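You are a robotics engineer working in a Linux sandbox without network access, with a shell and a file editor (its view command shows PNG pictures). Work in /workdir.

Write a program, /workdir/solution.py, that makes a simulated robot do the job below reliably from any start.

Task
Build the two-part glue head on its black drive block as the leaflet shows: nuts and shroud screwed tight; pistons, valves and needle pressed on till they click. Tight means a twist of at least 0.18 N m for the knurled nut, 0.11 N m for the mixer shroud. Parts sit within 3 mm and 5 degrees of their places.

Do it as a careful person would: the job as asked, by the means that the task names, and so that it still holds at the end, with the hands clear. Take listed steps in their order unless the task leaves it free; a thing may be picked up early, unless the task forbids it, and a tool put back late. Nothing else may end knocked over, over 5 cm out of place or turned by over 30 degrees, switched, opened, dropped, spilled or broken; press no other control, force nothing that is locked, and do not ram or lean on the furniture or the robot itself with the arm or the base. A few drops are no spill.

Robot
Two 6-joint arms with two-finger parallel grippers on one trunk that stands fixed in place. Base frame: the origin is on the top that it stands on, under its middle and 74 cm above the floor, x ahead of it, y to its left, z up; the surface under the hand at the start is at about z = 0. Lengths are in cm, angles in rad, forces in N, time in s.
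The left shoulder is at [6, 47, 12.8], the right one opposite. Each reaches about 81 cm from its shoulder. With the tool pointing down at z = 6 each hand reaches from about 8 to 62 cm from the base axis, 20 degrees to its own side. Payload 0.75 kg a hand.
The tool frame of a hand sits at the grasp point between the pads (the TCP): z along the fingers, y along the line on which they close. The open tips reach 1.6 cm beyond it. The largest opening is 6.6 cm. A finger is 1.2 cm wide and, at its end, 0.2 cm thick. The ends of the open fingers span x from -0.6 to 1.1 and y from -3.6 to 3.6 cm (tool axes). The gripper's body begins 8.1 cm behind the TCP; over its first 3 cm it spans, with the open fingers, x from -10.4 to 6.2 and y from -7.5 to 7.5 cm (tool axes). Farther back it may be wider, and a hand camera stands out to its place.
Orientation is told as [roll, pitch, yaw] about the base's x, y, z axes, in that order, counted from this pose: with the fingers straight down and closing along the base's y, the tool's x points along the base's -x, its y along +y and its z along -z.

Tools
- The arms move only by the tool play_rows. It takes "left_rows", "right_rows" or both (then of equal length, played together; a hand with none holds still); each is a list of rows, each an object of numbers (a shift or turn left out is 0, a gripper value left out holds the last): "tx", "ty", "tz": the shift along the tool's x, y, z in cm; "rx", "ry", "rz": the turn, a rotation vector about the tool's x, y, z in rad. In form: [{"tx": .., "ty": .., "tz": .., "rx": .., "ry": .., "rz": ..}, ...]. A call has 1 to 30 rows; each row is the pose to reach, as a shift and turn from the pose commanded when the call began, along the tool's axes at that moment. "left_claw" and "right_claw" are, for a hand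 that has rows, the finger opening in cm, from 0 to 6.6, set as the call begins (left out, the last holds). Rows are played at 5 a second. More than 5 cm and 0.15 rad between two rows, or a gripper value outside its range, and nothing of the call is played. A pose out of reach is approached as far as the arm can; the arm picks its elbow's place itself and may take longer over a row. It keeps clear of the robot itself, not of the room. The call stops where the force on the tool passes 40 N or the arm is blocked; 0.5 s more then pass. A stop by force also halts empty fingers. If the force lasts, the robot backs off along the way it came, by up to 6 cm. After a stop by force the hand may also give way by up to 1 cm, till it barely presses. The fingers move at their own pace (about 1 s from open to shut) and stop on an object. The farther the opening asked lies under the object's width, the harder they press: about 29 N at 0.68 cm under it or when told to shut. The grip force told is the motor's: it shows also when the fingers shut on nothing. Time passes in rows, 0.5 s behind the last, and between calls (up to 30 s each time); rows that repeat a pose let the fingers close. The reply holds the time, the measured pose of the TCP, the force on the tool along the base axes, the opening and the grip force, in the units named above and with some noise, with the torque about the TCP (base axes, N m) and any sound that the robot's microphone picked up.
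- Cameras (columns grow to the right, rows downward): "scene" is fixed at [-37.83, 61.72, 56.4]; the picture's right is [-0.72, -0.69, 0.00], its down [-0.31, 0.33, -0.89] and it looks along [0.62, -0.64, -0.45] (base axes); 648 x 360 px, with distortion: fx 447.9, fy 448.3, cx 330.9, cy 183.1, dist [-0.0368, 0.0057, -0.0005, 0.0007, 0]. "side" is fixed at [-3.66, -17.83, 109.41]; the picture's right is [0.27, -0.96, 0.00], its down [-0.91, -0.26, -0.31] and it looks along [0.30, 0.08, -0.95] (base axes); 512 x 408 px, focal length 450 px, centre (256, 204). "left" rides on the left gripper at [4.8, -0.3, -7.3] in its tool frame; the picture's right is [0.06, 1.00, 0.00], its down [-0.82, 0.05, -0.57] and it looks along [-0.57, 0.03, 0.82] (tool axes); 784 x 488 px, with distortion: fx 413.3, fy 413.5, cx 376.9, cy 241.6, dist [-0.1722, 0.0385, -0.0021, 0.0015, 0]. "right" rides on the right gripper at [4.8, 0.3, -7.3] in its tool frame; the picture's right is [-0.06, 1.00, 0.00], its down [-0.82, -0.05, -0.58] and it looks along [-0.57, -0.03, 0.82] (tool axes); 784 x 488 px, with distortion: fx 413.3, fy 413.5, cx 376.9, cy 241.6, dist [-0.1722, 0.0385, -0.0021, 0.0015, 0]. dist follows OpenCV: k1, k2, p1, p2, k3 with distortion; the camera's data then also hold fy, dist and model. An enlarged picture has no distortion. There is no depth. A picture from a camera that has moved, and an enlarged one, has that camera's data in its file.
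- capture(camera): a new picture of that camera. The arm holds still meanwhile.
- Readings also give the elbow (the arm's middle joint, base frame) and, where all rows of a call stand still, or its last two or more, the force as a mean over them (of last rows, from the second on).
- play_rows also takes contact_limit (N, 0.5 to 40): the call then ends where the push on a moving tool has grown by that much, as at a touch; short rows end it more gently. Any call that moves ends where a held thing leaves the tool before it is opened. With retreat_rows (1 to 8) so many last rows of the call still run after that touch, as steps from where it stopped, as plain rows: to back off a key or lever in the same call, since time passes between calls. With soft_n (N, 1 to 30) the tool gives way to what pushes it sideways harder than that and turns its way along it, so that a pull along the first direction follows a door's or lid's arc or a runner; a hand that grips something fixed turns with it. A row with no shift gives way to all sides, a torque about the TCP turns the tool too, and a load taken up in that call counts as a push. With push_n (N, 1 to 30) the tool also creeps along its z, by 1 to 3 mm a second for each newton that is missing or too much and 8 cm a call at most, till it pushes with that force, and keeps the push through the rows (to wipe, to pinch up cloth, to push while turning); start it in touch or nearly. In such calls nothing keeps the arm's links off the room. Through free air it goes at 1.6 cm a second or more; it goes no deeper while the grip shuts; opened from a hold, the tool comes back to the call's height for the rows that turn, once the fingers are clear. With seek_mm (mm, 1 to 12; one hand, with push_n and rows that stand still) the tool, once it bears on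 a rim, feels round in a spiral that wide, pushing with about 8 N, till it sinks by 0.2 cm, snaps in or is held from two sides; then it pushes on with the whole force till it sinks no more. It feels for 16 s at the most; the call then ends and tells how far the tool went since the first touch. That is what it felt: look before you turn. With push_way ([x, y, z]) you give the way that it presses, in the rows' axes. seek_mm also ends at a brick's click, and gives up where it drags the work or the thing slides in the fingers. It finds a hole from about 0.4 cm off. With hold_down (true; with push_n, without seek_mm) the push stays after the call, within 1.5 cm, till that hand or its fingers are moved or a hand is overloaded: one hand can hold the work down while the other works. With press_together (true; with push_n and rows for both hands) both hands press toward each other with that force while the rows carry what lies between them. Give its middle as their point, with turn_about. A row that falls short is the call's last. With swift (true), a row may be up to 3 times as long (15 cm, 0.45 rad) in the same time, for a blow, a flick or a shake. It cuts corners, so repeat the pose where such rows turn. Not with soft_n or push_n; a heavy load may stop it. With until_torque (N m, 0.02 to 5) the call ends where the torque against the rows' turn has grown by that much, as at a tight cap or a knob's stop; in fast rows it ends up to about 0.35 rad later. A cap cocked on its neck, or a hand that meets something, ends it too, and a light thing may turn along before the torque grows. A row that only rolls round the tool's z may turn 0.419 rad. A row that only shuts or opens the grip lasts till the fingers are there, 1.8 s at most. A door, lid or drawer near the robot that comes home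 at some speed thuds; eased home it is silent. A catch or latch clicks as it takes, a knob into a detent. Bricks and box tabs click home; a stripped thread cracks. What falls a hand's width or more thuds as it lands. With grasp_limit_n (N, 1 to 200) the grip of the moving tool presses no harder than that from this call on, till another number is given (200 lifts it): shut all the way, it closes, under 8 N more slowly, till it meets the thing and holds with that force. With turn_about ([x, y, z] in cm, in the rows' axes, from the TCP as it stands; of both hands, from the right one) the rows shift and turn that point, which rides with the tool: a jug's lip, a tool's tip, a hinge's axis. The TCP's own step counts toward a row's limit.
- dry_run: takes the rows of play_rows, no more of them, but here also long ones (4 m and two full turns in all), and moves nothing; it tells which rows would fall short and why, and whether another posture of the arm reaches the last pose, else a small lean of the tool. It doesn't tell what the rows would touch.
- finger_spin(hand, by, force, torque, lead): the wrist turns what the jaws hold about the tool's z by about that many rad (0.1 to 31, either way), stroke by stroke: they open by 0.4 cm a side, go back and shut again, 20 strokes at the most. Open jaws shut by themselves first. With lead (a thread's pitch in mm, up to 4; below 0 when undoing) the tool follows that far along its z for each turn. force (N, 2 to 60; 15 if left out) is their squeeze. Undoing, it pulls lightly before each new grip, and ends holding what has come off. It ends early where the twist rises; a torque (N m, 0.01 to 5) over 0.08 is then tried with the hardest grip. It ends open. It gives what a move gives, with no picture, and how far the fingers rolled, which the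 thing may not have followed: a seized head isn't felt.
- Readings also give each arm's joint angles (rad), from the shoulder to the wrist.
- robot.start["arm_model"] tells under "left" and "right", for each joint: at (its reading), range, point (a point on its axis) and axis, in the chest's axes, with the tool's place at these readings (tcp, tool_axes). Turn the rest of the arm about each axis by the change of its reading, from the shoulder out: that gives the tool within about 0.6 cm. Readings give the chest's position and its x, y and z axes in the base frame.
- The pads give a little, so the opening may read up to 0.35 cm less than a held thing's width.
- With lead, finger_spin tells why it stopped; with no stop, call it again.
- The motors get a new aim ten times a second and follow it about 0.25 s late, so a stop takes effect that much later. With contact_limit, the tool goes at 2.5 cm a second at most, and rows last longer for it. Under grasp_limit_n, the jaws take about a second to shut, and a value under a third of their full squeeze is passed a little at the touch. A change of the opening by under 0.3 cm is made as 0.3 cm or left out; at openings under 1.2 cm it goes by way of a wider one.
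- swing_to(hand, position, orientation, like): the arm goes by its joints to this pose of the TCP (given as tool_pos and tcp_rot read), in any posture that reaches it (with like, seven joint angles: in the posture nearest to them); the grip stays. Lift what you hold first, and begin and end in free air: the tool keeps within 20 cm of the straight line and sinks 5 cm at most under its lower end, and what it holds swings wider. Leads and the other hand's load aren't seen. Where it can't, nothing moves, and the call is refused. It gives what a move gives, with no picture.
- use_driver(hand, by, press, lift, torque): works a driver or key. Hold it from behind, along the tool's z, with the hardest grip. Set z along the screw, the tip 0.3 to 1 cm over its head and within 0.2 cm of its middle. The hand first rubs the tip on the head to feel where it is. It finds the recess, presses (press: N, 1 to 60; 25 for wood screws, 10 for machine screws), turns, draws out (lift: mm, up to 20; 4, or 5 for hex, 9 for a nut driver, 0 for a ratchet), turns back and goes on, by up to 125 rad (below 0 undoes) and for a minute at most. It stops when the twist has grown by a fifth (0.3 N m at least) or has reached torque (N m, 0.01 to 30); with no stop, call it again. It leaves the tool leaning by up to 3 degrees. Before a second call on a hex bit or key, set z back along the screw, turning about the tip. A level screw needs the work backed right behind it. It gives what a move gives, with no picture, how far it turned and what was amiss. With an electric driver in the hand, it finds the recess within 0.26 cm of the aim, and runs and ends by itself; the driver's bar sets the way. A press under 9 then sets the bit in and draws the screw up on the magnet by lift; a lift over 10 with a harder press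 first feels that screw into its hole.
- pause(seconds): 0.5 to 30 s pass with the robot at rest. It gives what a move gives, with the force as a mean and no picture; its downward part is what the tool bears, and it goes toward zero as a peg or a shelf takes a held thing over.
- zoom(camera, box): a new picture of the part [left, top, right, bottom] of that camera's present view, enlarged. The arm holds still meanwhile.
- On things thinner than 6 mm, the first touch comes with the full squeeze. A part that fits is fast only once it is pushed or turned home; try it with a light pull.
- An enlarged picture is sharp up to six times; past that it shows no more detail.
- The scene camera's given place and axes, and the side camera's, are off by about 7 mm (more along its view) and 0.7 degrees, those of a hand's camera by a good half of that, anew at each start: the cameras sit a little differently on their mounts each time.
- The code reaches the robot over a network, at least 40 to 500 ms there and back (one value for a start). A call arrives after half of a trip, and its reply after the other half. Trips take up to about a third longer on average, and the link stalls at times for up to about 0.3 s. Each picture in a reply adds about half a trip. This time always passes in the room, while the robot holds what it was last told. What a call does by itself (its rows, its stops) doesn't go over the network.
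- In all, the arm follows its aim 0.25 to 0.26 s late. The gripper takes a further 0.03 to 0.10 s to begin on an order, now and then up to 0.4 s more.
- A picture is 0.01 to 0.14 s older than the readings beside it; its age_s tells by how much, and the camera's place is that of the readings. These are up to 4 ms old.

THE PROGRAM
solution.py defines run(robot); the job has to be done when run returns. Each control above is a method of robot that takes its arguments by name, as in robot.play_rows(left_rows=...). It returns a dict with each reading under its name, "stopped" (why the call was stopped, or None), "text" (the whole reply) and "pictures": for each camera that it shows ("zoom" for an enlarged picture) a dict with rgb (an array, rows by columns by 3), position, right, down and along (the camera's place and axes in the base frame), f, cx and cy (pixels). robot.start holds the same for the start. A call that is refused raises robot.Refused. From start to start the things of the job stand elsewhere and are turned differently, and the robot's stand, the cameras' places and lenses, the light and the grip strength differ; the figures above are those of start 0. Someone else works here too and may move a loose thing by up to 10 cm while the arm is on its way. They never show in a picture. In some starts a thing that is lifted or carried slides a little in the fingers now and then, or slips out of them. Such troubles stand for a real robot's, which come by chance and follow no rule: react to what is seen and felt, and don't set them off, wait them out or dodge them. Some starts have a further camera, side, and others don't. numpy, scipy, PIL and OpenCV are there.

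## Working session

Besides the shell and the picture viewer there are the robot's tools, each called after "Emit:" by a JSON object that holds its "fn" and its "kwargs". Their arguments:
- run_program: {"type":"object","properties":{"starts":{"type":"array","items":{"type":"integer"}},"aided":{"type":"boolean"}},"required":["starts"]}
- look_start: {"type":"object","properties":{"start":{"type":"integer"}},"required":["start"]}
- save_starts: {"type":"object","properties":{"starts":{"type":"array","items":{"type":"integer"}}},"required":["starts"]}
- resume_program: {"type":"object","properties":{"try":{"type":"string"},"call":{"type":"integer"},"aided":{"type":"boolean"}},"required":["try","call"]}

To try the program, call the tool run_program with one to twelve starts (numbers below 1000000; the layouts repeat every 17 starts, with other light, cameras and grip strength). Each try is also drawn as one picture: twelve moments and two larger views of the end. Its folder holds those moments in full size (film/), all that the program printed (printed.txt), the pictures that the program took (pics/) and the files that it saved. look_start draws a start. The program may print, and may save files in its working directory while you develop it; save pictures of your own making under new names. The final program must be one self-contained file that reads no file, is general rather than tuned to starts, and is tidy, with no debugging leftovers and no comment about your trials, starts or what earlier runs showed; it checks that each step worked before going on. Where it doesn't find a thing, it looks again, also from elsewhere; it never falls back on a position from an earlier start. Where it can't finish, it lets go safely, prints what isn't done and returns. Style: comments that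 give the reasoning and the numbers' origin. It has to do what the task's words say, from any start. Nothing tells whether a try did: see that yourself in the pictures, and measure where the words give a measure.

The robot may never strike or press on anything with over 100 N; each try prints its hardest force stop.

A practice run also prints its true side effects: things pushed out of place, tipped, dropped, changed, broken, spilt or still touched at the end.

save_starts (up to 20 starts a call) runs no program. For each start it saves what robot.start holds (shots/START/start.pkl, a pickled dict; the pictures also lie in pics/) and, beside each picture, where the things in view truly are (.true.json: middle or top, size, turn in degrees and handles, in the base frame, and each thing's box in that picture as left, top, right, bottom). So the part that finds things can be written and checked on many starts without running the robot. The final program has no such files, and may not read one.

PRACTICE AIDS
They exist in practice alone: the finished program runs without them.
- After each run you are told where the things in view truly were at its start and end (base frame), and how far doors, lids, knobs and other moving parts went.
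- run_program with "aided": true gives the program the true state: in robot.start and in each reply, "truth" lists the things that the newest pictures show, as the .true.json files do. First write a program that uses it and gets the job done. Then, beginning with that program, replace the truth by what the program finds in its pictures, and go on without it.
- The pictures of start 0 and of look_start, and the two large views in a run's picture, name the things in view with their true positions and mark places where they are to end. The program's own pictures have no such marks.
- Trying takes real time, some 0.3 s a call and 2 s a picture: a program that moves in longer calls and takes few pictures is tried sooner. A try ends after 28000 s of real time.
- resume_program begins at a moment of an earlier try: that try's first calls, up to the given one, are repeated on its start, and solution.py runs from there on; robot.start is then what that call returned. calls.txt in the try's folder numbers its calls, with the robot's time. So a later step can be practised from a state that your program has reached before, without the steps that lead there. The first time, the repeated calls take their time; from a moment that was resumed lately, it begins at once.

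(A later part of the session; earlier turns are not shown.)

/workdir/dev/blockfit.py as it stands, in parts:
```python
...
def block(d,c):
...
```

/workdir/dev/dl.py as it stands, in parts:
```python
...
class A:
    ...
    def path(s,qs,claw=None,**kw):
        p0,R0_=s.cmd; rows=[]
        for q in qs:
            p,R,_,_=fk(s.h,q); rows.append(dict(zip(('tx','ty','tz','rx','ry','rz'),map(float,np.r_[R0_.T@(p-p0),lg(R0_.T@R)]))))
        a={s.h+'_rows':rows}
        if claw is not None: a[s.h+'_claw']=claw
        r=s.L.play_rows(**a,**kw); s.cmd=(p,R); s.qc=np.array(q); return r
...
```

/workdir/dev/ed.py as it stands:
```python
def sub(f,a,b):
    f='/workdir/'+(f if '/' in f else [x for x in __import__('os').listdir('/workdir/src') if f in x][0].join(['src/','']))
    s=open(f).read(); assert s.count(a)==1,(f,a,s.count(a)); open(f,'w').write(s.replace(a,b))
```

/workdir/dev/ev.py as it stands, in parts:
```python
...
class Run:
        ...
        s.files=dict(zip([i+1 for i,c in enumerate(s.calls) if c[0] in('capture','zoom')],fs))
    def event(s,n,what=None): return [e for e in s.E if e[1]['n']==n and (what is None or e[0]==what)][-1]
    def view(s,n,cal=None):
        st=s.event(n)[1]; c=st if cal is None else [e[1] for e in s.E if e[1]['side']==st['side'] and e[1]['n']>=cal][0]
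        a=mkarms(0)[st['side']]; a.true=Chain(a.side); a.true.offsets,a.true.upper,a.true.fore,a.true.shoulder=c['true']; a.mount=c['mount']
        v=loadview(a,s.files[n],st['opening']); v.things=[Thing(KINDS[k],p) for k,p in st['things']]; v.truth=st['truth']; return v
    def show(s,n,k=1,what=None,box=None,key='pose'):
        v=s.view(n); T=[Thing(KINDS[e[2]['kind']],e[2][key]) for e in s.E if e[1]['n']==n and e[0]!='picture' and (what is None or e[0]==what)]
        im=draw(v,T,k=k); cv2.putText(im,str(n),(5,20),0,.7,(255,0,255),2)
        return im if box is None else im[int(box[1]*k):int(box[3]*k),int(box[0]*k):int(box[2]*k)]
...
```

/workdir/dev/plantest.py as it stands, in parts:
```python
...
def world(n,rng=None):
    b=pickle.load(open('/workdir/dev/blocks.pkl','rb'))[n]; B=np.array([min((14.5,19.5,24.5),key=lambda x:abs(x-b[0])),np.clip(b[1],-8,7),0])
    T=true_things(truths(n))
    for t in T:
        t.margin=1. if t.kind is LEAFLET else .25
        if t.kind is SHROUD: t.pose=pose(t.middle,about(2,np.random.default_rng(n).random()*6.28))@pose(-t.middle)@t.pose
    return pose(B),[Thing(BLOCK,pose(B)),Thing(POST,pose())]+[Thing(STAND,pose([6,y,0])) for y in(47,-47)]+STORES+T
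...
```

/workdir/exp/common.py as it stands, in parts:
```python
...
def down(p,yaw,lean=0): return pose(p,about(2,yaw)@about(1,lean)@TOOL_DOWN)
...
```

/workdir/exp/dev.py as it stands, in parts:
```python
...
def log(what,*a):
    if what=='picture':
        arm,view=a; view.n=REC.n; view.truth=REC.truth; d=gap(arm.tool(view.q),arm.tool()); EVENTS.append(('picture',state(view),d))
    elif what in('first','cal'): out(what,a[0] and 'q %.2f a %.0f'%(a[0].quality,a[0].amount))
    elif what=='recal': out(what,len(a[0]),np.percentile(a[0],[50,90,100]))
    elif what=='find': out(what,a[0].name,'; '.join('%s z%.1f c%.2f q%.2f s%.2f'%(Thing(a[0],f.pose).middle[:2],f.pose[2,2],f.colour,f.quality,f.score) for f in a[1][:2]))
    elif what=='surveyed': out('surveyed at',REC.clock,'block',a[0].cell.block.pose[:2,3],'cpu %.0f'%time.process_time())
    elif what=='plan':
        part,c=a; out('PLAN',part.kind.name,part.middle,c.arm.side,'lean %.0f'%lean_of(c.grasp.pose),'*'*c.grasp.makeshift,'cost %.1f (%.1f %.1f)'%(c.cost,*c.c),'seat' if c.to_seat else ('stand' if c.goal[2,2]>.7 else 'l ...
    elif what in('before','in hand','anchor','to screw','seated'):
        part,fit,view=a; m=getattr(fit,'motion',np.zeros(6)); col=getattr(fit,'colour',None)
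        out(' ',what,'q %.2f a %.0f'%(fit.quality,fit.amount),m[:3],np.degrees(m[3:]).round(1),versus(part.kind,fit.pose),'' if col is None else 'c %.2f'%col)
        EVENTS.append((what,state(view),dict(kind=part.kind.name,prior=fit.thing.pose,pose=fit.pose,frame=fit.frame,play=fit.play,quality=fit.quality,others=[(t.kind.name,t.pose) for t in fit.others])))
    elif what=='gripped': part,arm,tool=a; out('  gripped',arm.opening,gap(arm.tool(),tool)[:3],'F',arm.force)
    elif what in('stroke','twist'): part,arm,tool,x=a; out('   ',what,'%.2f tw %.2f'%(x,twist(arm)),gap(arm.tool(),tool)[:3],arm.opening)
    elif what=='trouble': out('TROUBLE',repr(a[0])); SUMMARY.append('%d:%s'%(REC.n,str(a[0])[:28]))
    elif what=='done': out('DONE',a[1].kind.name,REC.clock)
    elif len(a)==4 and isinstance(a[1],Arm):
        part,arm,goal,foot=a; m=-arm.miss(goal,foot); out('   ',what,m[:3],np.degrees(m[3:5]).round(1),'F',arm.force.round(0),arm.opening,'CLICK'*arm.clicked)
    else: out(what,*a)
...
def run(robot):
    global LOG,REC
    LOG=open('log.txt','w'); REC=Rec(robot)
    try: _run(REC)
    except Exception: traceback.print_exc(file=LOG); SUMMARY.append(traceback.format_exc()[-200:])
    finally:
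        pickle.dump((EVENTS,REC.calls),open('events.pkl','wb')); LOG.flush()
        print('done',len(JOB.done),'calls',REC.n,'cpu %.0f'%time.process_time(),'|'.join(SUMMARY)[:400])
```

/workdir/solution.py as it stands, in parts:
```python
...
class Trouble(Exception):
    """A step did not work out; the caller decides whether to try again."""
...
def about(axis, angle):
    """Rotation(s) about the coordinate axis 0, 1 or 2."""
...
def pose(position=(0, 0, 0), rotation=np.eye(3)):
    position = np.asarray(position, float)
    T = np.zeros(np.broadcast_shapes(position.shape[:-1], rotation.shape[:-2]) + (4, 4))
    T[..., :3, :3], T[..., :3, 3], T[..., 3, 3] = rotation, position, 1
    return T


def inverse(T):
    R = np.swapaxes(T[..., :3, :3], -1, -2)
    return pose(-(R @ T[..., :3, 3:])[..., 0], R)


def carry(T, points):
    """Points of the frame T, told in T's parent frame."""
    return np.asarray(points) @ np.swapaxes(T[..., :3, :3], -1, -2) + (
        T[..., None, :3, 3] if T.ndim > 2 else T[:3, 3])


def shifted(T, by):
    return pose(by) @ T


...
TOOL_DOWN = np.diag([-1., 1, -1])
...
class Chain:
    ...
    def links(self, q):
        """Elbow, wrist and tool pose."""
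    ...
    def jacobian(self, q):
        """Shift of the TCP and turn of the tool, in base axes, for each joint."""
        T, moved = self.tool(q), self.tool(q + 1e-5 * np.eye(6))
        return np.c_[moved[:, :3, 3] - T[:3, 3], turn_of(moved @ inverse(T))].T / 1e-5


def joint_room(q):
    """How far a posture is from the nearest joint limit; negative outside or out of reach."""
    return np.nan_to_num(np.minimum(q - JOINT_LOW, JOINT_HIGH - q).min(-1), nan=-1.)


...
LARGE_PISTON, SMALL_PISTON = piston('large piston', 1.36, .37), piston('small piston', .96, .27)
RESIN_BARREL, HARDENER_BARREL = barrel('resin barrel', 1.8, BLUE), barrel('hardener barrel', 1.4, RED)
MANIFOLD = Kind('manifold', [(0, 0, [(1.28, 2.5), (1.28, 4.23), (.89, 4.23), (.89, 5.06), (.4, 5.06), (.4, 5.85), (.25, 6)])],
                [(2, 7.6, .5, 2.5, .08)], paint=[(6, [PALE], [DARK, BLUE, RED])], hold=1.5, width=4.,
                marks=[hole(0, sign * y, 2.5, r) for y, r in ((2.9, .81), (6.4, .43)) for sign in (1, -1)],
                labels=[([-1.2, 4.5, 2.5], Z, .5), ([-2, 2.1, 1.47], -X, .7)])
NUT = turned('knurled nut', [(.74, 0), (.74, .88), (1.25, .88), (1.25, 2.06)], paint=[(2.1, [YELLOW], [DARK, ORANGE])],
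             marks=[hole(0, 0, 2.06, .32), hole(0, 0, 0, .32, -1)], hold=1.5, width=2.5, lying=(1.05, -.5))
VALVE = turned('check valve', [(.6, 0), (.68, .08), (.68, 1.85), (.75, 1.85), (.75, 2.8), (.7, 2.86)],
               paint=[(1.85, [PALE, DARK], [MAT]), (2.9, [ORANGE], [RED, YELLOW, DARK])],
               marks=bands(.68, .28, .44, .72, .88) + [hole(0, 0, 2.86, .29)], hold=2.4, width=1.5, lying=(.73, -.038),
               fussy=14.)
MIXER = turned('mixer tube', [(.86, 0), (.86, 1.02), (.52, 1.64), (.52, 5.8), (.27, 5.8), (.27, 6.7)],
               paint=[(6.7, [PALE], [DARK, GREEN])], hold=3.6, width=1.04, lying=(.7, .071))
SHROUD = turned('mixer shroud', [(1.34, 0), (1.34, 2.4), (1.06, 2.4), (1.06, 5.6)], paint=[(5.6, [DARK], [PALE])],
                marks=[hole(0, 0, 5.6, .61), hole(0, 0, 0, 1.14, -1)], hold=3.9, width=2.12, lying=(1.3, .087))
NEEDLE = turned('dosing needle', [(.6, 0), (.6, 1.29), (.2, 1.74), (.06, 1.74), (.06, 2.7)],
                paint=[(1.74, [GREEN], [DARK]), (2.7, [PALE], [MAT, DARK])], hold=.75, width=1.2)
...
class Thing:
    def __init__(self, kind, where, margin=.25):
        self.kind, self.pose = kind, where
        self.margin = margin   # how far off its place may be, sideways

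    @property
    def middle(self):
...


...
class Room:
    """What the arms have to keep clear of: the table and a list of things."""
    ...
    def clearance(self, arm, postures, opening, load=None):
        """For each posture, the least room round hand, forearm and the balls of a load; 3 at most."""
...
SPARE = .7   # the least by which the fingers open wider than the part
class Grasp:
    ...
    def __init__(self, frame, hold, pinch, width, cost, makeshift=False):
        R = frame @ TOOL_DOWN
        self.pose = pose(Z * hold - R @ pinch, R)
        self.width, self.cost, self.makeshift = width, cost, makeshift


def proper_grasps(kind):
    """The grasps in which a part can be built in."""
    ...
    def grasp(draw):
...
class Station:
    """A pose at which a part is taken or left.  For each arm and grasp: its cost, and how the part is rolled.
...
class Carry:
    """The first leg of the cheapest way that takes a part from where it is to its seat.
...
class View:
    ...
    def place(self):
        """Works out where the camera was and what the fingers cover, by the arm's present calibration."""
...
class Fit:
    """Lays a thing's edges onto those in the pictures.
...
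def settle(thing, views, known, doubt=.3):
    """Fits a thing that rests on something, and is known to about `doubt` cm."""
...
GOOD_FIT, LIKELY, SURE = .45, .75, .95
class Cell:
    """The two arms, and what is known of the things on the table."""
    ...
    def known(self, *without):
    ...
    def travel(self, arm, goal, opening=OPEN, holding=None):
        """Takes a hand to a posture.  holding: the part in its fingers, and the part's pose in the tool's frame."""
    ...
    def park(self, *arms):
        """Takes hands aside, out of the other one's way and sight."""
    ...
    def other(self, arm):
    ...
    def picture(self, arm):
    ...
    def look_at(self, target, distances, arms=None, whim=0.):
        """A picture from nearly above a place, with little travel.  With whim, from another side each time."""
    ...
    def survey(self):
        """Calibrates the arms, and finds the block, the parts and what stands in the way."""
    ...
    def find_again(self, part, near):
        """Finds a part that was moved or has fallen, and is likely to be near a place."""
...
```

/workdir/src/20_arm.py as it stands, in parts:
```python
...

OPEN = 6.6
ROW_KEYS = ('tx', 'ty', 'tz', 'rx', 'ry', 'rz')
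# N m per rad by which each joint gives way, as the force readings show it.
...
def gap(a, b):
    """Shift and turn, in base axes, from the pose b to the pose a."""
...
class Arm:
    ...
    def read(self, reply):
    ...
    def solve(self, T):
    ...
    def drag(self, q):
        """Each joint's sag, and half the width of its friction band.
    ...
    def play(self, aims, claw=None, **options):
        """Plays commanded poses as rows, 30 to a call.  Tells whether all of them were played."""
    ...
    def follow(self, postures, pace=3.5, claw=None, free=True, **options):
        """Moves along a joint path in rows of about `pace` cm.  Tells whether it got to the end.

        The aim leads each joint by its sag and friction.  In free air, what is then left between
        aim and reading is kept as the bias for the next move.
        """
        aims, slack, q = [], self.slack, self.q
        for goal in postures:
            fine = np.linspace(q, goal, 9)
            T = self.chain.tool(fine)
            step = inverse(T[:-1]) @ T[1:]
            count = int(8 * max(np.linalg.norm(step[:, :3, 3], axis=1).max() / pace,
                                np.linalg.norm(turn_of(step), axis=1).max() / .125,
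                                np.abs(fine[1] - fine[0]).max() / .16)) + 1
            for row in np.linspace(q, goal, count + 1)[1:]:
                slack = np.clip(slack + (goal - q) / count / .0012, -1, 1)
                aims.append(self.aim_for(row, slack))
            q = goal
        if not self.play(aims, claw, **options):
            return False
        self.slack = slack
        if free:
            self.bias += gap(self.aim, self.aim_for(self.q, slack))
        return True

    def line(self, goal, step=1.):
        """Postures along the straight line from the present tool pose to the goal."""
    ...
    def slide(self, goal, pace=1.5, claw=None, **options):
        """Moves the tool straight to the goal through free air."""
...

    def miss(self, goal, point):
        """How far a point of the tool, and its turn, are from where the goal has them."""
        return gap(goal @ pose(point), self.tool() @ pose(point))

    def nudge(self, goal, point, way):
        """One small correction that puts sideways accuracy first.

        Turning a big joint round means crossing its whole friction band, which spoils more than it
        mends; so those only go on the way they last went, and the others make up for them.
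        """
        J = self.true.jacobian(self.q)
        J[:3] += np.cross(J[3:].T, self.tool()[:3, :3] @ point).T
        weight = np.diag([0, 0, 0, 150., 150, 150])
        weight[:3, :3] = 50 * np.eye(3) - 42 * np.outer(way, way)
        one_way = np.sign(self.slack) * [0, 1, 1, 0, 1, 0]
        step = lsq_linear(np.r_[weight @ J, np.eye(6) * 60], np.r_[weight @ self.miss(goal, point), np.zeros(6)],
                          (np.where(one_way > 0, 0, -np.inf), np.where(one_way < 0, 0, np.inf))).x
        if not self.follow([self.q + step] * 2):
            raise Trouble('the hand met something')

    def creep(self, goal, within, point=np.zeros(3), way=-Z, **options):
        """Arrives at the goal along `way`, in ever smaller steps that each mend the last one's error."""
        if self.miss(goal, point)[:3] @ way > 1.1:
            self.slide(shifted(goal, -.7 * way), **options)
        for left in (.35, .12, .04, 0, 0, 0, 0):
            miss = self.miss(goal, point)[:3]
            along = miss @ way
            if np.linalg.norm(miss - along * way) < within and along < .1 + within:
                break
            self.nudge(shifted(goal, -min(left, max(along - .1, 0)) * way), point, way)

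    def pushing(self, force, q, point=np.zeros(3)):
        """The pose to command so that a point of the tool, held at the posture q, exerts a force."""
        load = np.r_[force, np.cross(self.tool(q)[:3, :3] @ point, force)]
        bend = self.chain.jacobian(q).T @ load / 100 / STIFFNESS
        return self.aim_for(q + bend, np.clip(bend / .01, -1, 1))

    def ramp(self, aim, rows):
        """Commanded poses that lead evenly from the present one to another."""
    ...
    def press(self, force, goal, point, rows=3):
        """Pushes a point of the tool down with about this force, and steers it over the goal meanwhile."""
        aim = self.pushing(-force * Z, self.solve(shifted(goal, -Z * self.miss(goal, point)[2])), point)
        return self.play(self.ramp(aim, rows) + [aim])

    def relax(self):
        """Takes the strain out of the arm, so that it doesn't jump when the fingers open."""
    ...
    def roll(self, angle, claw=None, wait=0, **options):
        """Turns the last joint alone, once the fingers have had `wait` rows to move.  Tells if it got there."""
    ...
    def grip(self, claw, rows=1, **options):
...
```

```bash
cd /workdir; cat > /tmp/e.py <<'E'
import sys; sys.path.insert(0,'/workdir/dev')
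from ed import sub
s=open('src/20_arm.py').read()
a=s.index("    def nudge("); b=s.index("    def pushing(")
s=s[:a]+'''    def nudge(self, goal, point):
        """One small correction that puts sideways accuracy first.

        Turning a big joint round means crossing its whole friction band, which spoils more than it
        mends; so those only go on the way they last went, and the others make up for them.
        """
        J = self.true.jacobian(self.q)
        J[:3] += np.cross(J[3:].T, self.tool()[:3, :3] @ point).T
        weight = np.diag([50., 50, 10, 150, 150, 150])
        one_way = np.sign(self.slack) * [0, 1, 1, 0, 1, 0]
        step = lsq_linear(np.r_[weight @ J, np.eye(6) * 60], np.r_[weight @ self.miss(goal, point), np.zeros(6)],
                          (np.where(one_way > 0, 0, -np.inf), np.where(one_way < 0, 0, np.inf))).x
        if not self.follow([self.q + step] * 2):
            raise Trouble('the hand met something')

    def creep(self, goal, within, point=TCP):
        """Comes down to the goal in ever smaller steps that each mend the last one's error, or till it touches."""
        if self.miss(goal, point)[2] < -1.1:
            self.slide(shifted(goal, .7 * Z))
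        for left in (.35, .12, .04, 0, 0, 0, 0):
            miss = self.miss(goal, point)
            log('creep', self, miss)  # DEV
            if np.hypot(*miss[:2]) < within and -miss[2] < .1 + within or self.bearing() > TOUCH:
                break
            self.nudge(shifted(goal, Z * np.clip(-miss[2] - .1, 0, left)), point)

    def arrive(self, goal, point=TCP):
        """Creeps to a goal, and starts over from just above it if that ends badly.  Tells whether it is there."""
        for attempt in range(3):
            if attempt or self.miss(goal, point)[2] > .2:
                self.slide(shifted(goal, 1.3 * Z))
            self.creep(shifted(goal, .06 * attempt * Z), .08, point)
            if self.bearing() > TOUCH:
                self.relax()
            miss = self.miss(goal, point)
            if np.hypot(*miss[:2]) < .14 + .05 * attempt and abs(miss[2]) < .22 + .05 * attempt:
                return True
        return False

    def bearing(self):
        """With how many newtons, at the least, the hand bears down on something.

        The force reading is made of the joints' torques, as if it acted at the wrist.  What the shoulder
        gives beyond its own friction (measured while going down in free air) is good to a newton.
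        """
        axis = self.chain.jacobian(self.q)[3:, 1]
        lever = np.cross(axis, self.chain.links(self.q)[1] - self.chain.shoulder[:3, 3]) / 100
        friction = .26 + 61 * abs(self.drag(self.q)[0][1])
        return (lever @ self.force + axis @ self.torque + friction) / min(lever[2], -.2)

'''+s[b:]
open('src/20_arm.py','w').write(s)
sub('20_arm',"OPEN = 6.6\n","OPEN, TCP = 6.6, np.zeros(3)\nTOUCH = 3.   # N: in free air the hand never seems to bear down this hard\n")
sub('20_arm',"        if free:\n","        if free and self.bearing() < TOUCH:\n")
sub('20_arm',"def miss(self, goal, point):","def miss(self, goal, point=TCP):")
sub('20_arm',"def pushing(self, force, q, point=np.zeros(3)):","def pushing(self, force, q, point):")
sub('20_arm','''        aim = self.pushing(-force * Z, self.solve(shifted(goal, -Z * self.miss(goal, point)[2])), point)
        return self.play(self.ramp(aim, rows) + [aim])
''','''        miss = self.miss(goal, point)
        if self.bearing() > TOUCH:   # under load the arm drifts aside, and a thin part would buckle
            self.bias[:2] += np.clip(.7 * miss[:2], -.15, .15)
        aim = self.pushing(-force * Z, self.solve(shifted(goal, -Z * miss[2])), point)
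        self.play(self.ramp(aim, rows) + [aim])
''')
sub('40_grasps',"self.width, self.cost, self.makeshift = width, cost, makeshift","self.hold, self.width, self.cost, self.makeshift = hold, width, cost, makeshift")
sub('30_things',"""        self.margin = margin   # how far off its place may be, sideways
""","""        self.margin = margin   # how far off its place may be, sideways
        self.home = False      # whether it is built in for good
""")
E
python3 /tmp/e.py
cat > src/70_handling.py <<'E'
# ---------------------------------------------------------------- handling a part

HOVER = 1.3   # how high a part's foot stops over its seat's mouth while it is measured
# Snaps take about 12 N, and from about 17 N on a part slides between the pads.
GRIP_BEARS = 14.5


class Lost(Trouble):
    """A part is not where it was thought to be."""


def widest(arm, room, tool, width):
    """The opening that leaves most room on both sides of the fingers at this tool pose."""
    openings = np.minimum(width + np.array([SPARE, 1.2, 2.]), OPEN)
    clear = room.clearance(arm, np.tile(arm.solve(tool), (3, 1)), openings)
    return openings[np.argmax(np.minimum(clear, (openings - width) / 2) + 1e-3 * openings)]


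def lookout(arm, room, above, part, opening):
    """A posture at or behind the pose above a part, from which the camera has the part well in its picture."""
    for back in 0, 2, 4, 7:
        tool = above @ pose(-back * Z)
        x, y, z = carry(inverse(tool @ arm.mount), part.middle)
        q = arm.solve(tool)
        if abs(y / z) < .36 and joint_room(q) > 0 and (not back or room.clearance(arm, q, opening)[0] > .5):
            return q
    return arm.solve(above)


class Hand:
    """One arm at work on one part, from taking it to letting it go."""

    def __init__(self, cell, part, plan):
        self.cell, self.part, self.plan, self.arm = cell, part, plan, plan.arm
        self.held = None   # the part's pose in the tool's frame
        self.width = 0.    # the opening with the part between the pads
        self.room = cell.room(part)

    def take(self):
        """Takes a last look at the part, grips and lifts it.  Tells False if the plan no longer fits its place."""
        cell, arm, part, plan = self.cell, self.arm, self.part, self.plan
        tool = plan.start @ plan.grasp.pose
        opening = widest(arm, self.room, tool, plan.grasp.width)
        cell.park(cell.other(arm))
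        cell.travel(arm, lookout(arm, self.room, shifted(tool, Z * plan.lift), part, opening), opening)
        view = cell.picture(arm)
        fit = settle(part, [view], cell.known(part), .25)
        log('before', part, fit, view)  # DEV
        if fit.quality < .35:
            raise Lost('it is not where it was')
        moved, part.pose = fit.pose @ inverse(part.pose), fit.pose
        plan.start, before, tool = moved @ plan.start, tool, moved @ tool
        if np.linalg.norm(gap(tool, before) * np.repeat([1, 3], 3)) > .8:
            return False
        if np.hypot(*arm.miss(tool)[:2]) > .6:
            arm.slide(shifted(tool, Z * plan.lift))
        if not arm.arrive(tool):
            self.let_go(opening, plan.lift)
            raise Lost('the fingers did not get round it')
        held = inverse(arm.tool()) @ plan.start
        arm.grip(0, 5, grasp_limit_n=200)
        log('gripped', part, arm, tool)  # DEV
        least = .8 if plan.grasp.makeshift else plan.grasp.width - .45
        if not least < arm.opening < plan.grasp.width + .2:
            self.let_go(opening, plan.lift)
            raise Lost('the fingers did not shut on it')
        # Shutting has drawn it to the middle between the pads.
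        self.held, self.width = shifted(held, -Y * carry(held, Z * plan.grasp.hold)[1]), arm.opening
        arm.slide(shifted(tool, Z * plan.lift), 2)
        return True

    def holds(self):
        return self.held is not None and self.arm.opening > min(self.width - .3, .5 * self.width)

    def bring(self, where, height):
        """Carries the part to above a place, and sees there how it now sits in the fingers.  Gives the view."""
        arm = self.arm
        self.cell.travel(arm, arm.solve(shifted(where @ inverse(self.held), Z * height)), holding=(self.part, self.held))
        if not self.holds():
            raise Lost('it slipped out of the fingers')
        view = self.cell.picture(arm)
        # Between the pads it can shift, and swivel about the line on which they close.
        part = Thing(self.part.kind, view.tool @ self.held)
        pinch = pose(carry(part.pose, Z * self.plan.grasp.hold), view.tool[:3, :3])
        fit = Fit(part, [view], pinch, [.25, .05, .25, .03, .12, .03], starts=48)
        if fit.quality < GOOD_FIT + .1:   # it may have slid
            wide = Fit(part, [view], pinch, [.5, .06, .7, .05, .3, .05], starts=160)
            fit = wide if wide.quality > fit.quality + .08 else fit
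        log('in hand', self.part, fit, view)  # DEV
        if fit.quality < .33:
            raise Trouble('it is not seen in the fingers')
        self.held = inverse(view.tool) @ fit.pose
        return view

    def tool_for(self, where):
        """The tool pose that puts the part at a place."""
        tool = where @ inverse(self.held)
        q = self.arm.solve(tool)
        if joint_room(q) < -.03 or self.room.clearance(self.arm, q, self.arm.opening)[0] < -.35:
            raise Trouble('it has slid too far in the fingers')
        return tool

    def let_go(self, opening, rise):
        arm, self.held = self.arm, None
        arm.relax()
        arm.grip(opening, 3)
        arm.slide(shifted(arm.tool(), Z * rise), 2)

    def leave(self, rise):
        """Lets go of the part where it is."""
        self.part.pose = self.arm.tool() @ self.held
        self.let_go(widest(self.arm, self.room, self.arm.tool(), self.plan.grasp.width), rise)

    def set_down(self, where, rise):
        self.bring(where, 2.)
        self.arm.creep(self.tool_for(where), .1, self.held[:3, 3])
        self.leave(rise)
        self.part.pose = where

    def put_back(self):
        """Returns the part to where it was taken from, by feel, as it isn't known just how it is held."""
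        arm, tool = self.arm, self.plan.start @ self.plan.grasp.pose
        self.cell.travel(arm, arm.solve(shifted(tool, Z * self.plan.lift)), holding=(self.part, self.held))
        for height in np.arange(self.plan.lift - .5, -.2, -.5):
            arm.slide(shifted(tool, Z * height))
            if arm.bearing() > TOUCH:
                break
        self.leave(self.plan.lift)

    def insert(self, step, anchor, attempt):
        """Brings the part over its seat, and feeds it in.  The seat is measured in the same picture as the part."""
        arm, part, seat = self.arm, self.part, self.plan.goal
        view = self.bring(seat, step.entry + HOVER)
        others = self.cell.known(part) + [Thing(part.kind, view.tool @ self.held)]
        fit = Fit(anchor, [view], view.pose, [.1, .1, .1, .004, .004, .004], others)
        log('anchor', anchor, fit, view)  # DEV
        if fit.quality > GOOD_FIT - .1:
            seat = fit.pose @ inverse(anchor.pose) @ seat
        # After two misses, aim a little aside: the same measurement would miss in the same way.
        aside = about(2, 2.4 * attempt)[:, 0] * .06 * np.sqrt(max(attempt - 1, 0))
        goal, foot = self.tool_for(shifted(seat, aside)), self.held[:3, 3]
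        arm.clicked = False
        arm.creep(shifted(goal, Z * (step.entry + .12)), .035, foot)
        log('entry', part, arm, goal, foot)  # DEV

        def height():
            return -arm.miss(goal, foot)[2]

        # A soft arm that is sent 6 mm on presses with a few newtons only, if the part stands on a rim.
        for level in np.linspace(max(step.entry - .6, step.rest), step.rest, 1 + int(step.entry / 2)):
            arm.follow(arm.line(shifted(goal, Z * level), .38), .4, free=False)
            log('down', part, arm, goal, foot)  # DEV
            if height() > level + .3 and not arm.clicked:
                arm.press(8, goal, foot)
                log('shove', part, arm, goal, foot)  # DEV
                if height() > max(level + .3, step.entry - .25) and not arm.clicked:
                    raise Trouble('it did not go in')
        for force in step.forces:
            if step.clicks:
                over = arm.clicked or height() < -.2 or step.knock and arm.bearing() > GRIP_BEARS
            else:
                over = height() < step.rest + .12
            if over:
                break
            arm.press(force, goal, foot)
            log('press %d' % force, part, arm, goal, foot)  # DEV
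        # What hasn't clicked may stay, if it is well in its hole and can be pushed from above.
        if not arm.clicked and (height() > step.rest + (.65 if step.knock else .3) or step.clicks and not step.knock):
            raise Trouble('it did not go home')
        self.leave(self.plan.rise)
        part.home = step.clicks and arm.clicked
        part.pose = shifted(self.plan.goal, Z * (.4 if step.clicks and not part.home else step.rest))
E
cat > src/75_screwing.py <<'E'
# ---------------------------------------------------------------- pressing and screwing what sits on its seat

STROKE = 5.5                      # rad: nearly the whole range of the last joint
TIPS = np.array([.25, 0, 1.6])    # the middle of the shut fingers' ends


def upright_hand(room, spot, point, opening, rolls):
    """The arm and tool pose that bring a point of the tool to a spot, as upright as reach allows.

    The hand has room there at each of these angles of the last joint, and stands at the first.
    """
    arms, room = room
    choices = []
    for arm in arms:
        for lean in 0, .05, .1, .15, .2, .26, .33:
            tools = pose(spot, about(2, np.arange(0, 6.28, .4)) @ about(1, lean) @ TOOL_DOWN) @ pose(-Z * point[2])
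            q = arm.solve(np.array([shifted(tools, Z * up) for up in (0, 4)]))
            q[..., 5] = 0
            for spare, posture in zip(joint_room(q).min(0), q[0]):
                if spare > 0:
                    choices.append((20 * lean + max(1 - spare / .08, 0) + 2 * max(1.1 - posture[2], 0), arm, posture))
    for _, arm, posture in sorted(choices, key=lambda choice: choice[0]):
        sweep = posture + np.outer(np.multiply(rolls, arm.chain.mirror), np.eye(6)[5])
        if room.clearance(arm, sweep, opening).min() > 0:
            return arm, arm.tool(sweep[0]) @ pose(-point * [1, 1, 0])
    raise Trouble('no hand gets at it from above')


def on_seat(cell, part, views):
    """Fits a part that sits on its seat: there it can't be far off sideways, but may stand too high."""
    fit = Fit(part, views, pose(part.pose[:3, 3]), [.08, .08, .3, .03, .03, 1e-3], cell.known(part), starts=32)
    log('seated', part, fit, views[-1])  # DEV
    return fit


def hover_over(cell, arm, tool, rise, opening, part):
    """Takes a hand to above a tool pose at a seated part.  Gives that pose as the picture from there corrects it."""
    cell.park(cell.other(arm))
    cell.travel(arm, arm.solve(shifted(tool, Z * rise)), opening)
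    fit = on_seat(cell, part, [cell.picture(arm)])
    if fit.quality < .3:
        raise Lost('it is not on its seat')
    top = Z * part.kind.height
    return shifted(tool, carry(fit.pose, top) - carry(part.pose, top))


def push_home(cell, part):
    """Presses a part down with the shut fingertips till it clicks: they can't slide off it as a grip would."""
    arm, tool = upright_hand((cell.arms, cell.room(part)), carry(part.pose, Z * part.kind.height), TIPS, 0., [0.])
    tool = hover_over(cell, arm, tool, 3., 3., part)
    arm.grip(0, 4)
    arm.clicked = False
    arm.creep(shifted(tool, .2 * Z), .06, TIPS)
    for force in range(7, 29, 3):
        if arm.clicked or np.hypot(*arm.miss(tool, TIPS)[:2]) > .45:
            break
        arm.press(force, tool, TIPS)
        log('push %d' % force, part, arm, tool, TIPS)  # DEV
    arm.relax()
    arm.slide(shifted(arm.tool(), 3 * Z), 2)
    part.home = arm.clicked
    if not part.home:
        raise Trouble('it did not click')


def twist(arm):
    """The torque with which the hand tightens."""
    return -arm.torque @ arm.tool()[:3, 2]


def screw(cell, part, step):
    """Runs a part down its thread with a light grip, stroke by stroke, and tightens it with a firm one."""
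    opening, rise = part.kind.width + 1, part.kind.height - step.turn_at + 2.5
    arm, tool = upright_hand((cell.arms, cell.room(part)), carry(part.pose, Z * step.turn_at), Z, opening,
                             np.linspace(-STROKE / 2, STROKE / 2, 14))
    tool = hover_over(cell, arm, tool, rise, opening, part)
    turned = 0.

    def take_anew(roll):
        """Opens, winds the wrist back and finds the part's middle again, from which the soft arm drifts."""
        arm.roll(roll - arm.chain.mirror * arm.q[5], opening, 3)
        sunk = step.rest * min(turned / (2 * np.pi * step.turns), 1)
        goal = shifted(tool, -Z * sunk) @ pose(rotation=about(2, roll + STROKE / 2))
        miss = arm.miss(goal, Z)
        if (np.hypot(*miss[:2]) > .15 or abs(miss[2]) > .25) and not arm.arrive(goal, Z):
            raise Trouble('the fingers did not get round it')

    def tighten():
        """Small turns, each of which adds some 0.04 N m.  One reading is noisy, so two have to agree."""
        arm.relax()
        take_anew(-1.5)
        arm.grip(0, 5, grasp_limit_n=200)
        readings = [0.]
        while len(readings) < 20:
            arm.roll(.06 if readings[-1] < step.torque else .01)
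            readings.append(twist(arm))
            log('twist', part, arm, tool, turned)  # DEV
            if np.mean(readings[-2:]) > step.torque:
                return True
        return False

    try:
        if not arm.arrive(tool, Z):
            raise Trouble('the fingers did not get round it')
        for _ in range(int(step.turns * 2 * np.pi / STROKE) + 6):
            before = arm.q[5]
            stopped = not arm.roll(STROKE, 0, 5, until_torque=.07, grasp_limit_n=14)
            turned += abs(arm.q[5] - before)
            log('stroke', part, arm, tool, turned)  # DEV
            if abs(arm.opening - part.kind.width) > .4:
                raise Lost('the fingers did not shut on it')
            if stopped and tighten():
                part.home = True
                return
            take_anew(-STROKE / 2)
        raise Trouble('it did not get tight')
    finally:
        arm.relax()
        arm.grip(opening, 3)
        arm.slide(shifted(arm.tool(), Z * rise), 2)
        part.pose = shifted(part.pose, -Z * step.rest * min(turned / (2 * np.pi * step.turns), 1))
E
cat > src/80_job.py <<'E'
# ---------------------------------------------------------------- the job

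class Step:
    """One part's seat in the block's frame, and how deep it goes in after the first touch (entry).

    knock: whether its top is fit to be pushed on.  rest: how high it sits before it is screwed down
    by so many turns, with the pads at the height turn_at, to this torque.
    """

    def __init__(self, kind, y, z, entry, clicks=False, knock=False, rest=0., turns=0., turn_at=0., torque=0.):
        self.kind, self.seat, self.entry, self.clicks, self.knock = kind, pose([0, y, z]), entry, clicks, knock
        self.rest, self.turns, self.turn_at, self.torque = rest, turns, turn_at, torque
        self.forces = (9, 12, 15, 18, 21, 24, 27) if clicks else (7,) if turns else (7, 11, 15)


# In the leaflet's order.  The torques lie well over those asked for, as their reading is noisy.
STEPS = [Step(LARGE_PISTON, 2.1, 4.6, 1., True, True), Step(SMALL_PISTON, -2.1, 4.6, 1., True, True),
         Step(RESIN_BARREL, 2.1, 3.4, 3.), Step(HARDENER_BARREL, -2.1, 3.4, 3.), Step(MANIFOLD, 0, 7.9, 3.2),
         *[Step(NUT, y, 10.4, 1.2, rest=.6, turns=6.1, turn_at=1.1, torque=.29) for y in (6.4, -6.4)],
         *[Step(VALVE, y, 9.2, 1.2, True, True) for y in (2.9, -2.9)],
         Step(MIXER, 0, 12.96, .94), Step(SHROUD, 0, 12.13, 7.6, rest=.5, turns=3., turn_at=3.2, torque=.19),
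         Step(NEEDLE, 0, 18.8, .9, True)]
MAX_TROUBLES = 7   # with one part, before the job is given up


class Job:
    def __init__(self, robot):
        self.cell, self.parts = Cell(robot), {}

    def seat(self, step):
        return self.cell.block.pose @ step.seat

    def entered(self, step):
        """Whether a part is in or on its seat, though perhaps not home."""
        T = inverse(self.seat(step)) @ self.parts[step].pose
        return np.hypot(*T[:2, 3]) < .4 and T[2, 2] > .98 and -.5 < T[2, 3] < step.entry

    def prepare(self):
        cell = self.cell
        cell.survey()
        for step in STEPS:   # of two parts that are alike, the one farther left goes to the left seat
            self.parts[step] = max((thing for thing in cell.known(*self.parts.values()) if thing.kind is step.kind),
                                   key=lambda thing: thing.middle[1])

    def make_way(self, step):
        """Moves a part to a free place if it would be hard to get at once the steps before it are done."""
        cell, part = self.cell, self.parts[step]
        built = [Thing(other.kind, self.seat(other)) for other in STEPS[:STEPS.index(step)]]
        fixed = cell.known(*self.parts.values()) + cell.keep_out
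        then, bare = (Station(cell.arms, Room(things), proper_grasps(part.kind), part.kind, part.pose).costs.min()
                      for things in (fixed + built, fixed))
        if built and then > min(bare + 3, 8):
            self.persist(step, lambda: self.move(step, Room(cell.known(part) + cell.keep_out + built)))

    def move(self, step, later=None):
        """Takes a part one leg towards its seat, or to a stopover that is free `later`.  Tells whether it did."""
        cell, part = self.cell, self.parts[step]
        plan = Carry(cell.arms, cell.room(part), part.kind, part.pose, self.seat(step), step.entry + HOVER, later)
        log('plan', part, plan)  # DEV
        if np.isinf(plan.cost):
            raise Trouble('no hand can take it')
        if self.entered(step):
            plan.lift = max(plan.lift, step.entry + HOVER)
        hand = Hand(cell, part, plan)
        try:
            if not hand.take():
                return False
            if plan.to_seat:
                self.feed(hand, step)
            else:
                hand.set_down(plan.goal, plan.rise)
            return True
        except Trouble:
            if hand.held is None:
                raise
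            if hand.holds():
                hand.put_back()
                raise
            part.pose = hand.arm.tool() @ hand.held
            hand.arm.slide(shifted(hand.arm.tool(), 2 * Z))
            raise Lost('it slipped out of the fingers')

    def feed(self, hand, step):
        """Tries a few times to insert the part that a hand holds, measuring anew each time."""
        manifold = next(thing for thing in self.cell.things if thing.kind is MANIFOLD)
        for attempt in range(4):
            try:
                return hand.insert(step, manifold if manifold.home and not step.kind is NUT else self.cell.block, attempt)
            except Trouble as why:
                log('trouble', why)  # DEV
                if not hand.holds():
                    raise
                height = (hand.arm.tool() @ hand.held)[2, 3] - hand.plan.goal[2, 3]
                if height < step.entry + .5:
                    hand.arm.relax()
                    hand.arm.slide(shifted(hand.arm.tool(), Z * (step.entry + HOVER - height)))
                elif attempt:
                    raise
        raise Trouble('it does not go in')

    def check(self, step, arm):
        """Sees whether a part that has no click or thread to tell it has gone all the way down."""
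        cell, part = self.cell, self.parts[step]
        views = [cell.picture(arm)]
        fit = on_seat(cell, part, views)
        if fit.quality < .35 or abs(fit.motion[2]) > .2:
            views.append(cell.look_at(part.middle, (17, 23), whim=2.))
            fit = on_seat(cell, part, views)
        if fit.quality < .3:
            raise Lost('it is not on its seat')
        part.home = fit.pose[2, 3] < self.seat(step)[2, 3] + .25
        if not part.home:
            part.pose = fit.pose
            raise Trouble('it stands too high')

    def advance(self, step):
        """Does what a part needs next.  Tells whether it is home."""
        cell, part = self.cell, self.parts[step]
        if self.entered(step) and step.turns:
            screw(cell, part, step)
        elif self.entered(step) and step.knock and self.pushes < 2:
            self.pushes += 1
            push_home(cell, part)
        elif self.move(step) and self.entered(step):
            self.pushes = 0
            if not step.turns and not step.clicks:
                self.check(step, min(cell.arms, key=lambda arm: np.linalg.norm(arm.tool()[:3, 3] - part.middle)))
        return part.home

    def persist(self, step, action):
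        """Repeats an action till it tells that it is finished, finding its part again if need be."""
        part, troubles = self.parts[step], 0
        for _ in range(3 * MAX_TROUBLES):
            try:
                if action():
                    return
            except Trouble as why:
                log('trouble', why)  # DEV
                troubles += 1
                if troubles > MAX_TROUBLES:
                    raise Trouble(f'{part.kind.name}: {why}')
                if isinstance(why, Lost):
                    self.cell.find_again(part, part.middle)
        raise Trouble(f'{part.kind.name}: it does not get to its seat')

    def build(self):
        self.prepare()
        log('surveyed', self)  # DEV
        for step in STEPS:
            self.make_way(step)
        for step in STEPS:
            self.pushes = 0
            self.persist(step, lambda: self.advance(step))
            self.parts[step].pose = self.seat(step)
            log('done', self, step)  # DEV


def run(robot):
    job = Job(robot)
    try:
        job.build()
    except Trouble as why:
        print(f'Stopped: {why}.')
        print('Not done:', ', '.join(step.kind.name for step in STEPS if not (step in job.parts and job.parts[step].home)))
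    job.cell.park(*job.cell.arms)
E
cat > /tmp/e.py <<'E'
import sys; sys.path.insert(0,'/workdir/dev')
from ed import sub
sub('exp/dev.py',"    elif what=='trouble':","    elif what=='creep': EVENTS.append(('creep',dict(n=REC.n),(a[1],a[0].bearing(),a[0].bias.copy())))\n    elif what=='trouble':")
sub('exp/dev.py',"'F',arm.force.round(0),arm.opening","'B %.0f'%arm.bearing(),arm.opening")
sub('exp/dev.py',"gap(arm.tool(),tool)[:3],'F',arm.force)","gap(arm.tool(),tool)[:3],'B %.0f'%arm.bearing())")
sub('exp/dev.py',"gap(arm.tool(),tool)[:3],arm.opening)","-arm.miss(tool,Z)[:3],arm.opening)")
sub('exp/dev.py',"len(JOB.done)","sum(p.home for p in JOB.parts.values())")
sub('dev/ev.py',"if e[1]['n']==n and (what is None or e[0]==what)][-1]","if e[1]['n']==n and e[0]!='creep' and (what is None or e[0]==what)][-1]")
sub('dev/ev.py',"e[0]!='picture' and (what","e[0] not in('picture','creep') and (what")
sub('dev/ev.py',"for e in s.E if e[1]['side']==st","for e in s.E if e[1].get('side')==st")
E
python3 /tmp/e.py
cat > dev/build.py <<'E'
import sys,glob,re
s='\n\n'.join(open(f).read().rstrip('\n')+'\n' for f in sorted(glob.glob('/workdir/src/*.py')))
if len(sys.argv)==1: s=''.join(l for l in s.splitlines(True) if not l.rstrip().endswith('# DEV'))
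for f in sys.argv[1:]: s+='\n\n'+open(f).read()
open('/workdir/solution.py','w').write(s); compile(s,'solution.py','exec'); print(len(s.splitlines()),'lines')
E
cat > exp/v1.py <<'E'
_S=list(STEPS); STEPS[:]=[_S[4],_S[7],_S[8],_S[9],_S[11]]; MAX_TROUBLES=2
_S[7].forces=()
E
python3 dev/build.py exp/dev.py exp/v1.py
```

```text
1931 lines
```

```bash
cd /workdir; sed -i 's/_S\[7\].forces=()/_S[7].forces=(7,)/' exp/v1.py; python3 dev/build.py exp/dev.py exp/v1.py
```

```text
1931 lines
```

Emit:
{"fn": "run_program", "kwargs": {"starts": [2,5,12], "aided": true}}

```text
start 2: the program ran to its end; ended at 474 s after 259 calls; force stops 0; side effects: none; picture: runs/026_start2/film.png
truly, at the start (base frame, cm): resin barrel middle [22.4, 39.5, 2.5], turned -178.0 degrees; hardener barrel middle [23.4, -16.4, 2.5], turned 121.0 degrees; manifold middle [29.1, 19.8, 3.0], turned -92.0 degrees; mixer tube middle [13.0, -18.7, 3.4], turned -12.0 degrees; large piston middle [12.3, 36.8, 0.9], turned -11.0 degrees; small piston middle [14.4, 23.5, 0.9], turned -82.0 degrees; knurled nut middle [0.4, 26.7, 1.1], turned 15.0 degrees; check valve middle [23.3, -24.5, 0.7], turned 109.0 degrees; knurled nut middle [6.0, -31.6, 1.1], turned 118.0 degrees; check valve middle [13.6, 8.4, 0.7], turned -157.0 degrees; mixer shroud middle [26.7, 0.4, 1.4], turned 71.0 degrees; dosing needle middle [33.0, -2.0, 0.6], turned -102.0 degrees; push fitting middle [52.1, -45.3, 1.8], turned -89.0 degrees; push fitting middle [52.1, -50.4, 1.8], turned -92.0 degrees; leaflet middle [49.0, 9.8, 13.3], turned -97.0 degrees; push fitting middle [52.1, -40.3, 1.8], turned -94.0 degrees
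truly, at the end (base frame, cm): resin barrel middle [22.4, 39.5, 2.5], turned -178.0 degrees; hardener barrel middle [23.4, -16.4, 2.5], turned 121.0 degrees; manifold middle [19.5, 2.0, 10.9], turned -90.0 degrees; mixer tube middle [19.5, 2.0, 16.4], turned -64.0 degrees; large piston middle [12.3, 36.8, 0.9], turned -11.0 degrees; small piston middle [14.4, 23.5, 0.9], turned -82.0 degrees; knurled nut middle [0.4, 26.7, 1.1], turned 15.0 degrees; check valve middle [19.5, -0.9, 10.7], turned 60.0 degrees; knurled nut middle [6.0, -31.6, 1.1], turned 118.0 degrees; check valve middle [19.5, 4.9, 10.7], turned -94.0 degrees; mixer shroud middle [26.7, 0.4, 1.4], turned 71.0 degrees; dosing needle middle [19.4, 1.9, 20.3], turned 13.0 degrees; push fitting middle [52.1, -40.3, 1.8], turned -94.0 degrees; push fitting middle [52.1, -45.3, 1.8], turned -89.0 degrees; push fitting middle [52.1, -50.4, 1.8], turned -92.0 degrees; spare fitting bin middle [54.0, -45.0, 3.5], turned -88.0 degrees
done 5 calls 259 cpu 38

start 5: the program ran to its end; ended at 503 s after 312 calls; force stops 0; side effects: none; picture: runs/026_start5/film.png
truly, at the start (base frame, cm): resin barrel middle [5.9, 21.3, 2.5], turned 38.0 degrees; hardener barrel middle [12.2, -18.4, 2.5], turned 14.0 degrees; manifold middle [26.8, 34.4, 3.0], turned -75.0 degrees; mixer tube middle [34.5, 27.4, 3.4], turned 147.0 degrees; large piston middle [15.5, 8.2, 0.9], turned -49.0 degrees; small piston middle [33.5, -7.2, 0.9], turned -23.0 degrees; knurled nut middle [32.7, 21.8, 1.1], turned 138.0 degrees; check valve middle [13.5, 1.0, 0.7], turned -47.0 degrees; knurled nut middle [33.2, -19.4, 1.1], turned -28.0 degrees; check valve middle [18.2, -5.7, 0.7], turned 118.0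 degrees; mixer shroud middle [30.9, -28.2, 1.4], turned 23.0 degrees; dosing needle middle [35.1, 10.5, 0.6], turned 42.0 degrees; push fitting middle [57.1, -45.4, 1.8], turned -92.0 degrees; push fitting middle [57.1, -40.3, 1.8], turned -89.0 degrees; push fitting middle [57.1, -35.3, 1.8], turned -94.0 degrees; spare fitting bin middle [59.0, -40.0, 3.5], turned -88.0 degrees
truly, at the end (base frame, cm): resin barrel middle [5.9, 21.3, 2.5], turned 38.0 degrees; hardener barrel middle [12.2, -18.4, 2.5], turned 14.0 degrees; manifold middle [24.5, 7.0, 10.9], turned -90.0 degrees; mixer tube middle [24.5, 7.0, 16.4], turned 114.0 degrees; large piston middle [15.5, 8.2, 0.9], turned -49.0 degrees; small piston middle [33.5, -7.2, 0.9], turned -23.0 degrees; knurled nut middle [32.7, 21.8, 1.1], turned 138.0 degrees; check valve middle [24.5, 9.9, 10.7], turned -115.0 degrees; knurled nut middle [33.2, -19.4, 1.1], turned -28.0 degrees; check valve middle [24.5, 4.1, 10.7], turned 54.0 degrees; mixer shroud middle [30.9, -28.2, 1.4], turned 23.0 degrees; dosing needle middle [24.5, 7.0, 20.3], turned 34.0 degrees; push fitting middle [57.1, -40.3, 1.8], turned -89.0 degrees; push fitting middle [57.1, -45.4, 1.8], turned -92.0 degrees; peg board middle [26.2, -17.1, 0.9], turned -92.0 degrees; push fitting middle [57.1, -35.3, 1.8], turned -94.0 degrees
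done 5 calls 312 cpu 59 134:it is not seen in the finger|192:it did not go home

start 12: the program ran to its end; ended at 445 s after 242 calls; force stops 0; side effects: none; picture: runs/026_start12/film.png
truly, at the start (base frame, cm): resin barrel middle [33.2, 22.5, 2.5], turned -103.0 degrees; hardener barrel middle [0.1, -22.1, 2.5], turned 147.0 degrees; manifold middle [24.5, 27.6, 3.0], turned -98.0 degrees; mixer tube middle [35.5, 5.6, 3.4], turned 52.0 degrees; large piston middle [35.4, 15.2, 0.9], turned 18.0 degrees; small piston middle [10.5, -8.8, 0.9], turned -90.0 degrees; knurled nut middle [14.9, 17.5, 1.1], turned 117.0 degrees; check valve middle [31.7, -6.2, 0.7], turned -122.0 degrees; knurled nut middle [7.6, -13.3, 1.1], turned -65.0 degrees; check valve middle [11.8, -22.9, 0.7], turned -151.0 degrees; mixer shroud middle [22.1, -35.3, 1.4], turned -85.0 degrees; dosing needle middle [16.3, -15.3, 0.6], turned -31.0 degrees; peg board middle [30.0, -19.5, 0.9], turned -90.0 degrees; leaflet middle [50.0, 14.3, 13.3], turned -89.0 degrees; push fitting middle [52.1, -40.3, 1.8], turned -94.0 degrees; push fitting middle [55.8, -39.8, 1.8], turned -85.0 degrees
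truly, at the end (base frame, cm): resin barrel middle [33.2, 22.5, 2.5], turned -103.0 degrees; hardener barrel middle [0.1, -22.1, 2.5], turned 147.0 degrees; manifold middle [19.5, 2.0, 10.9], turned -90.0 degrees; mixer tube middle [19.5, 2.1, 16.4], turned 74.0 degrees; large piston middle [35.4, 15.2, 0.9], turned 18.0 degrees; small piston middle [10.5, -8.8, 0.9], turned -90.0 degrees; knurled nut middle [14.9, 17.5, 1.1], turned 117.0 degrees; check valve middle [19.5, 4.9, 10.7], turned -130.0 degrees; knurled nut middle [7.6, -13.3, 1.1], turned -65.0 degrees; check valve middle [19.5, -0.9, 10.7], turned 96.0 degrees; mixer shroud middle [22.1, -35.3, 1.4], turned -85.0 degrees; dosing needle middle [19.5, 2.1, 20.3], turned -41.0 degrees; push fitting middle [52.1, -40.3, 1.8], turned -94.0 degrees; push fitting middle [52.1, -45.3, 1.8], turned -89.0 degrees; push fitting middle [52.1, -50.4, 1.8], turned -92.0 degrees; spare fitting bin middle [54.0, -45.0, 3.5], turned -88.0 degrees
done 5 calls 242 cpu 37
```

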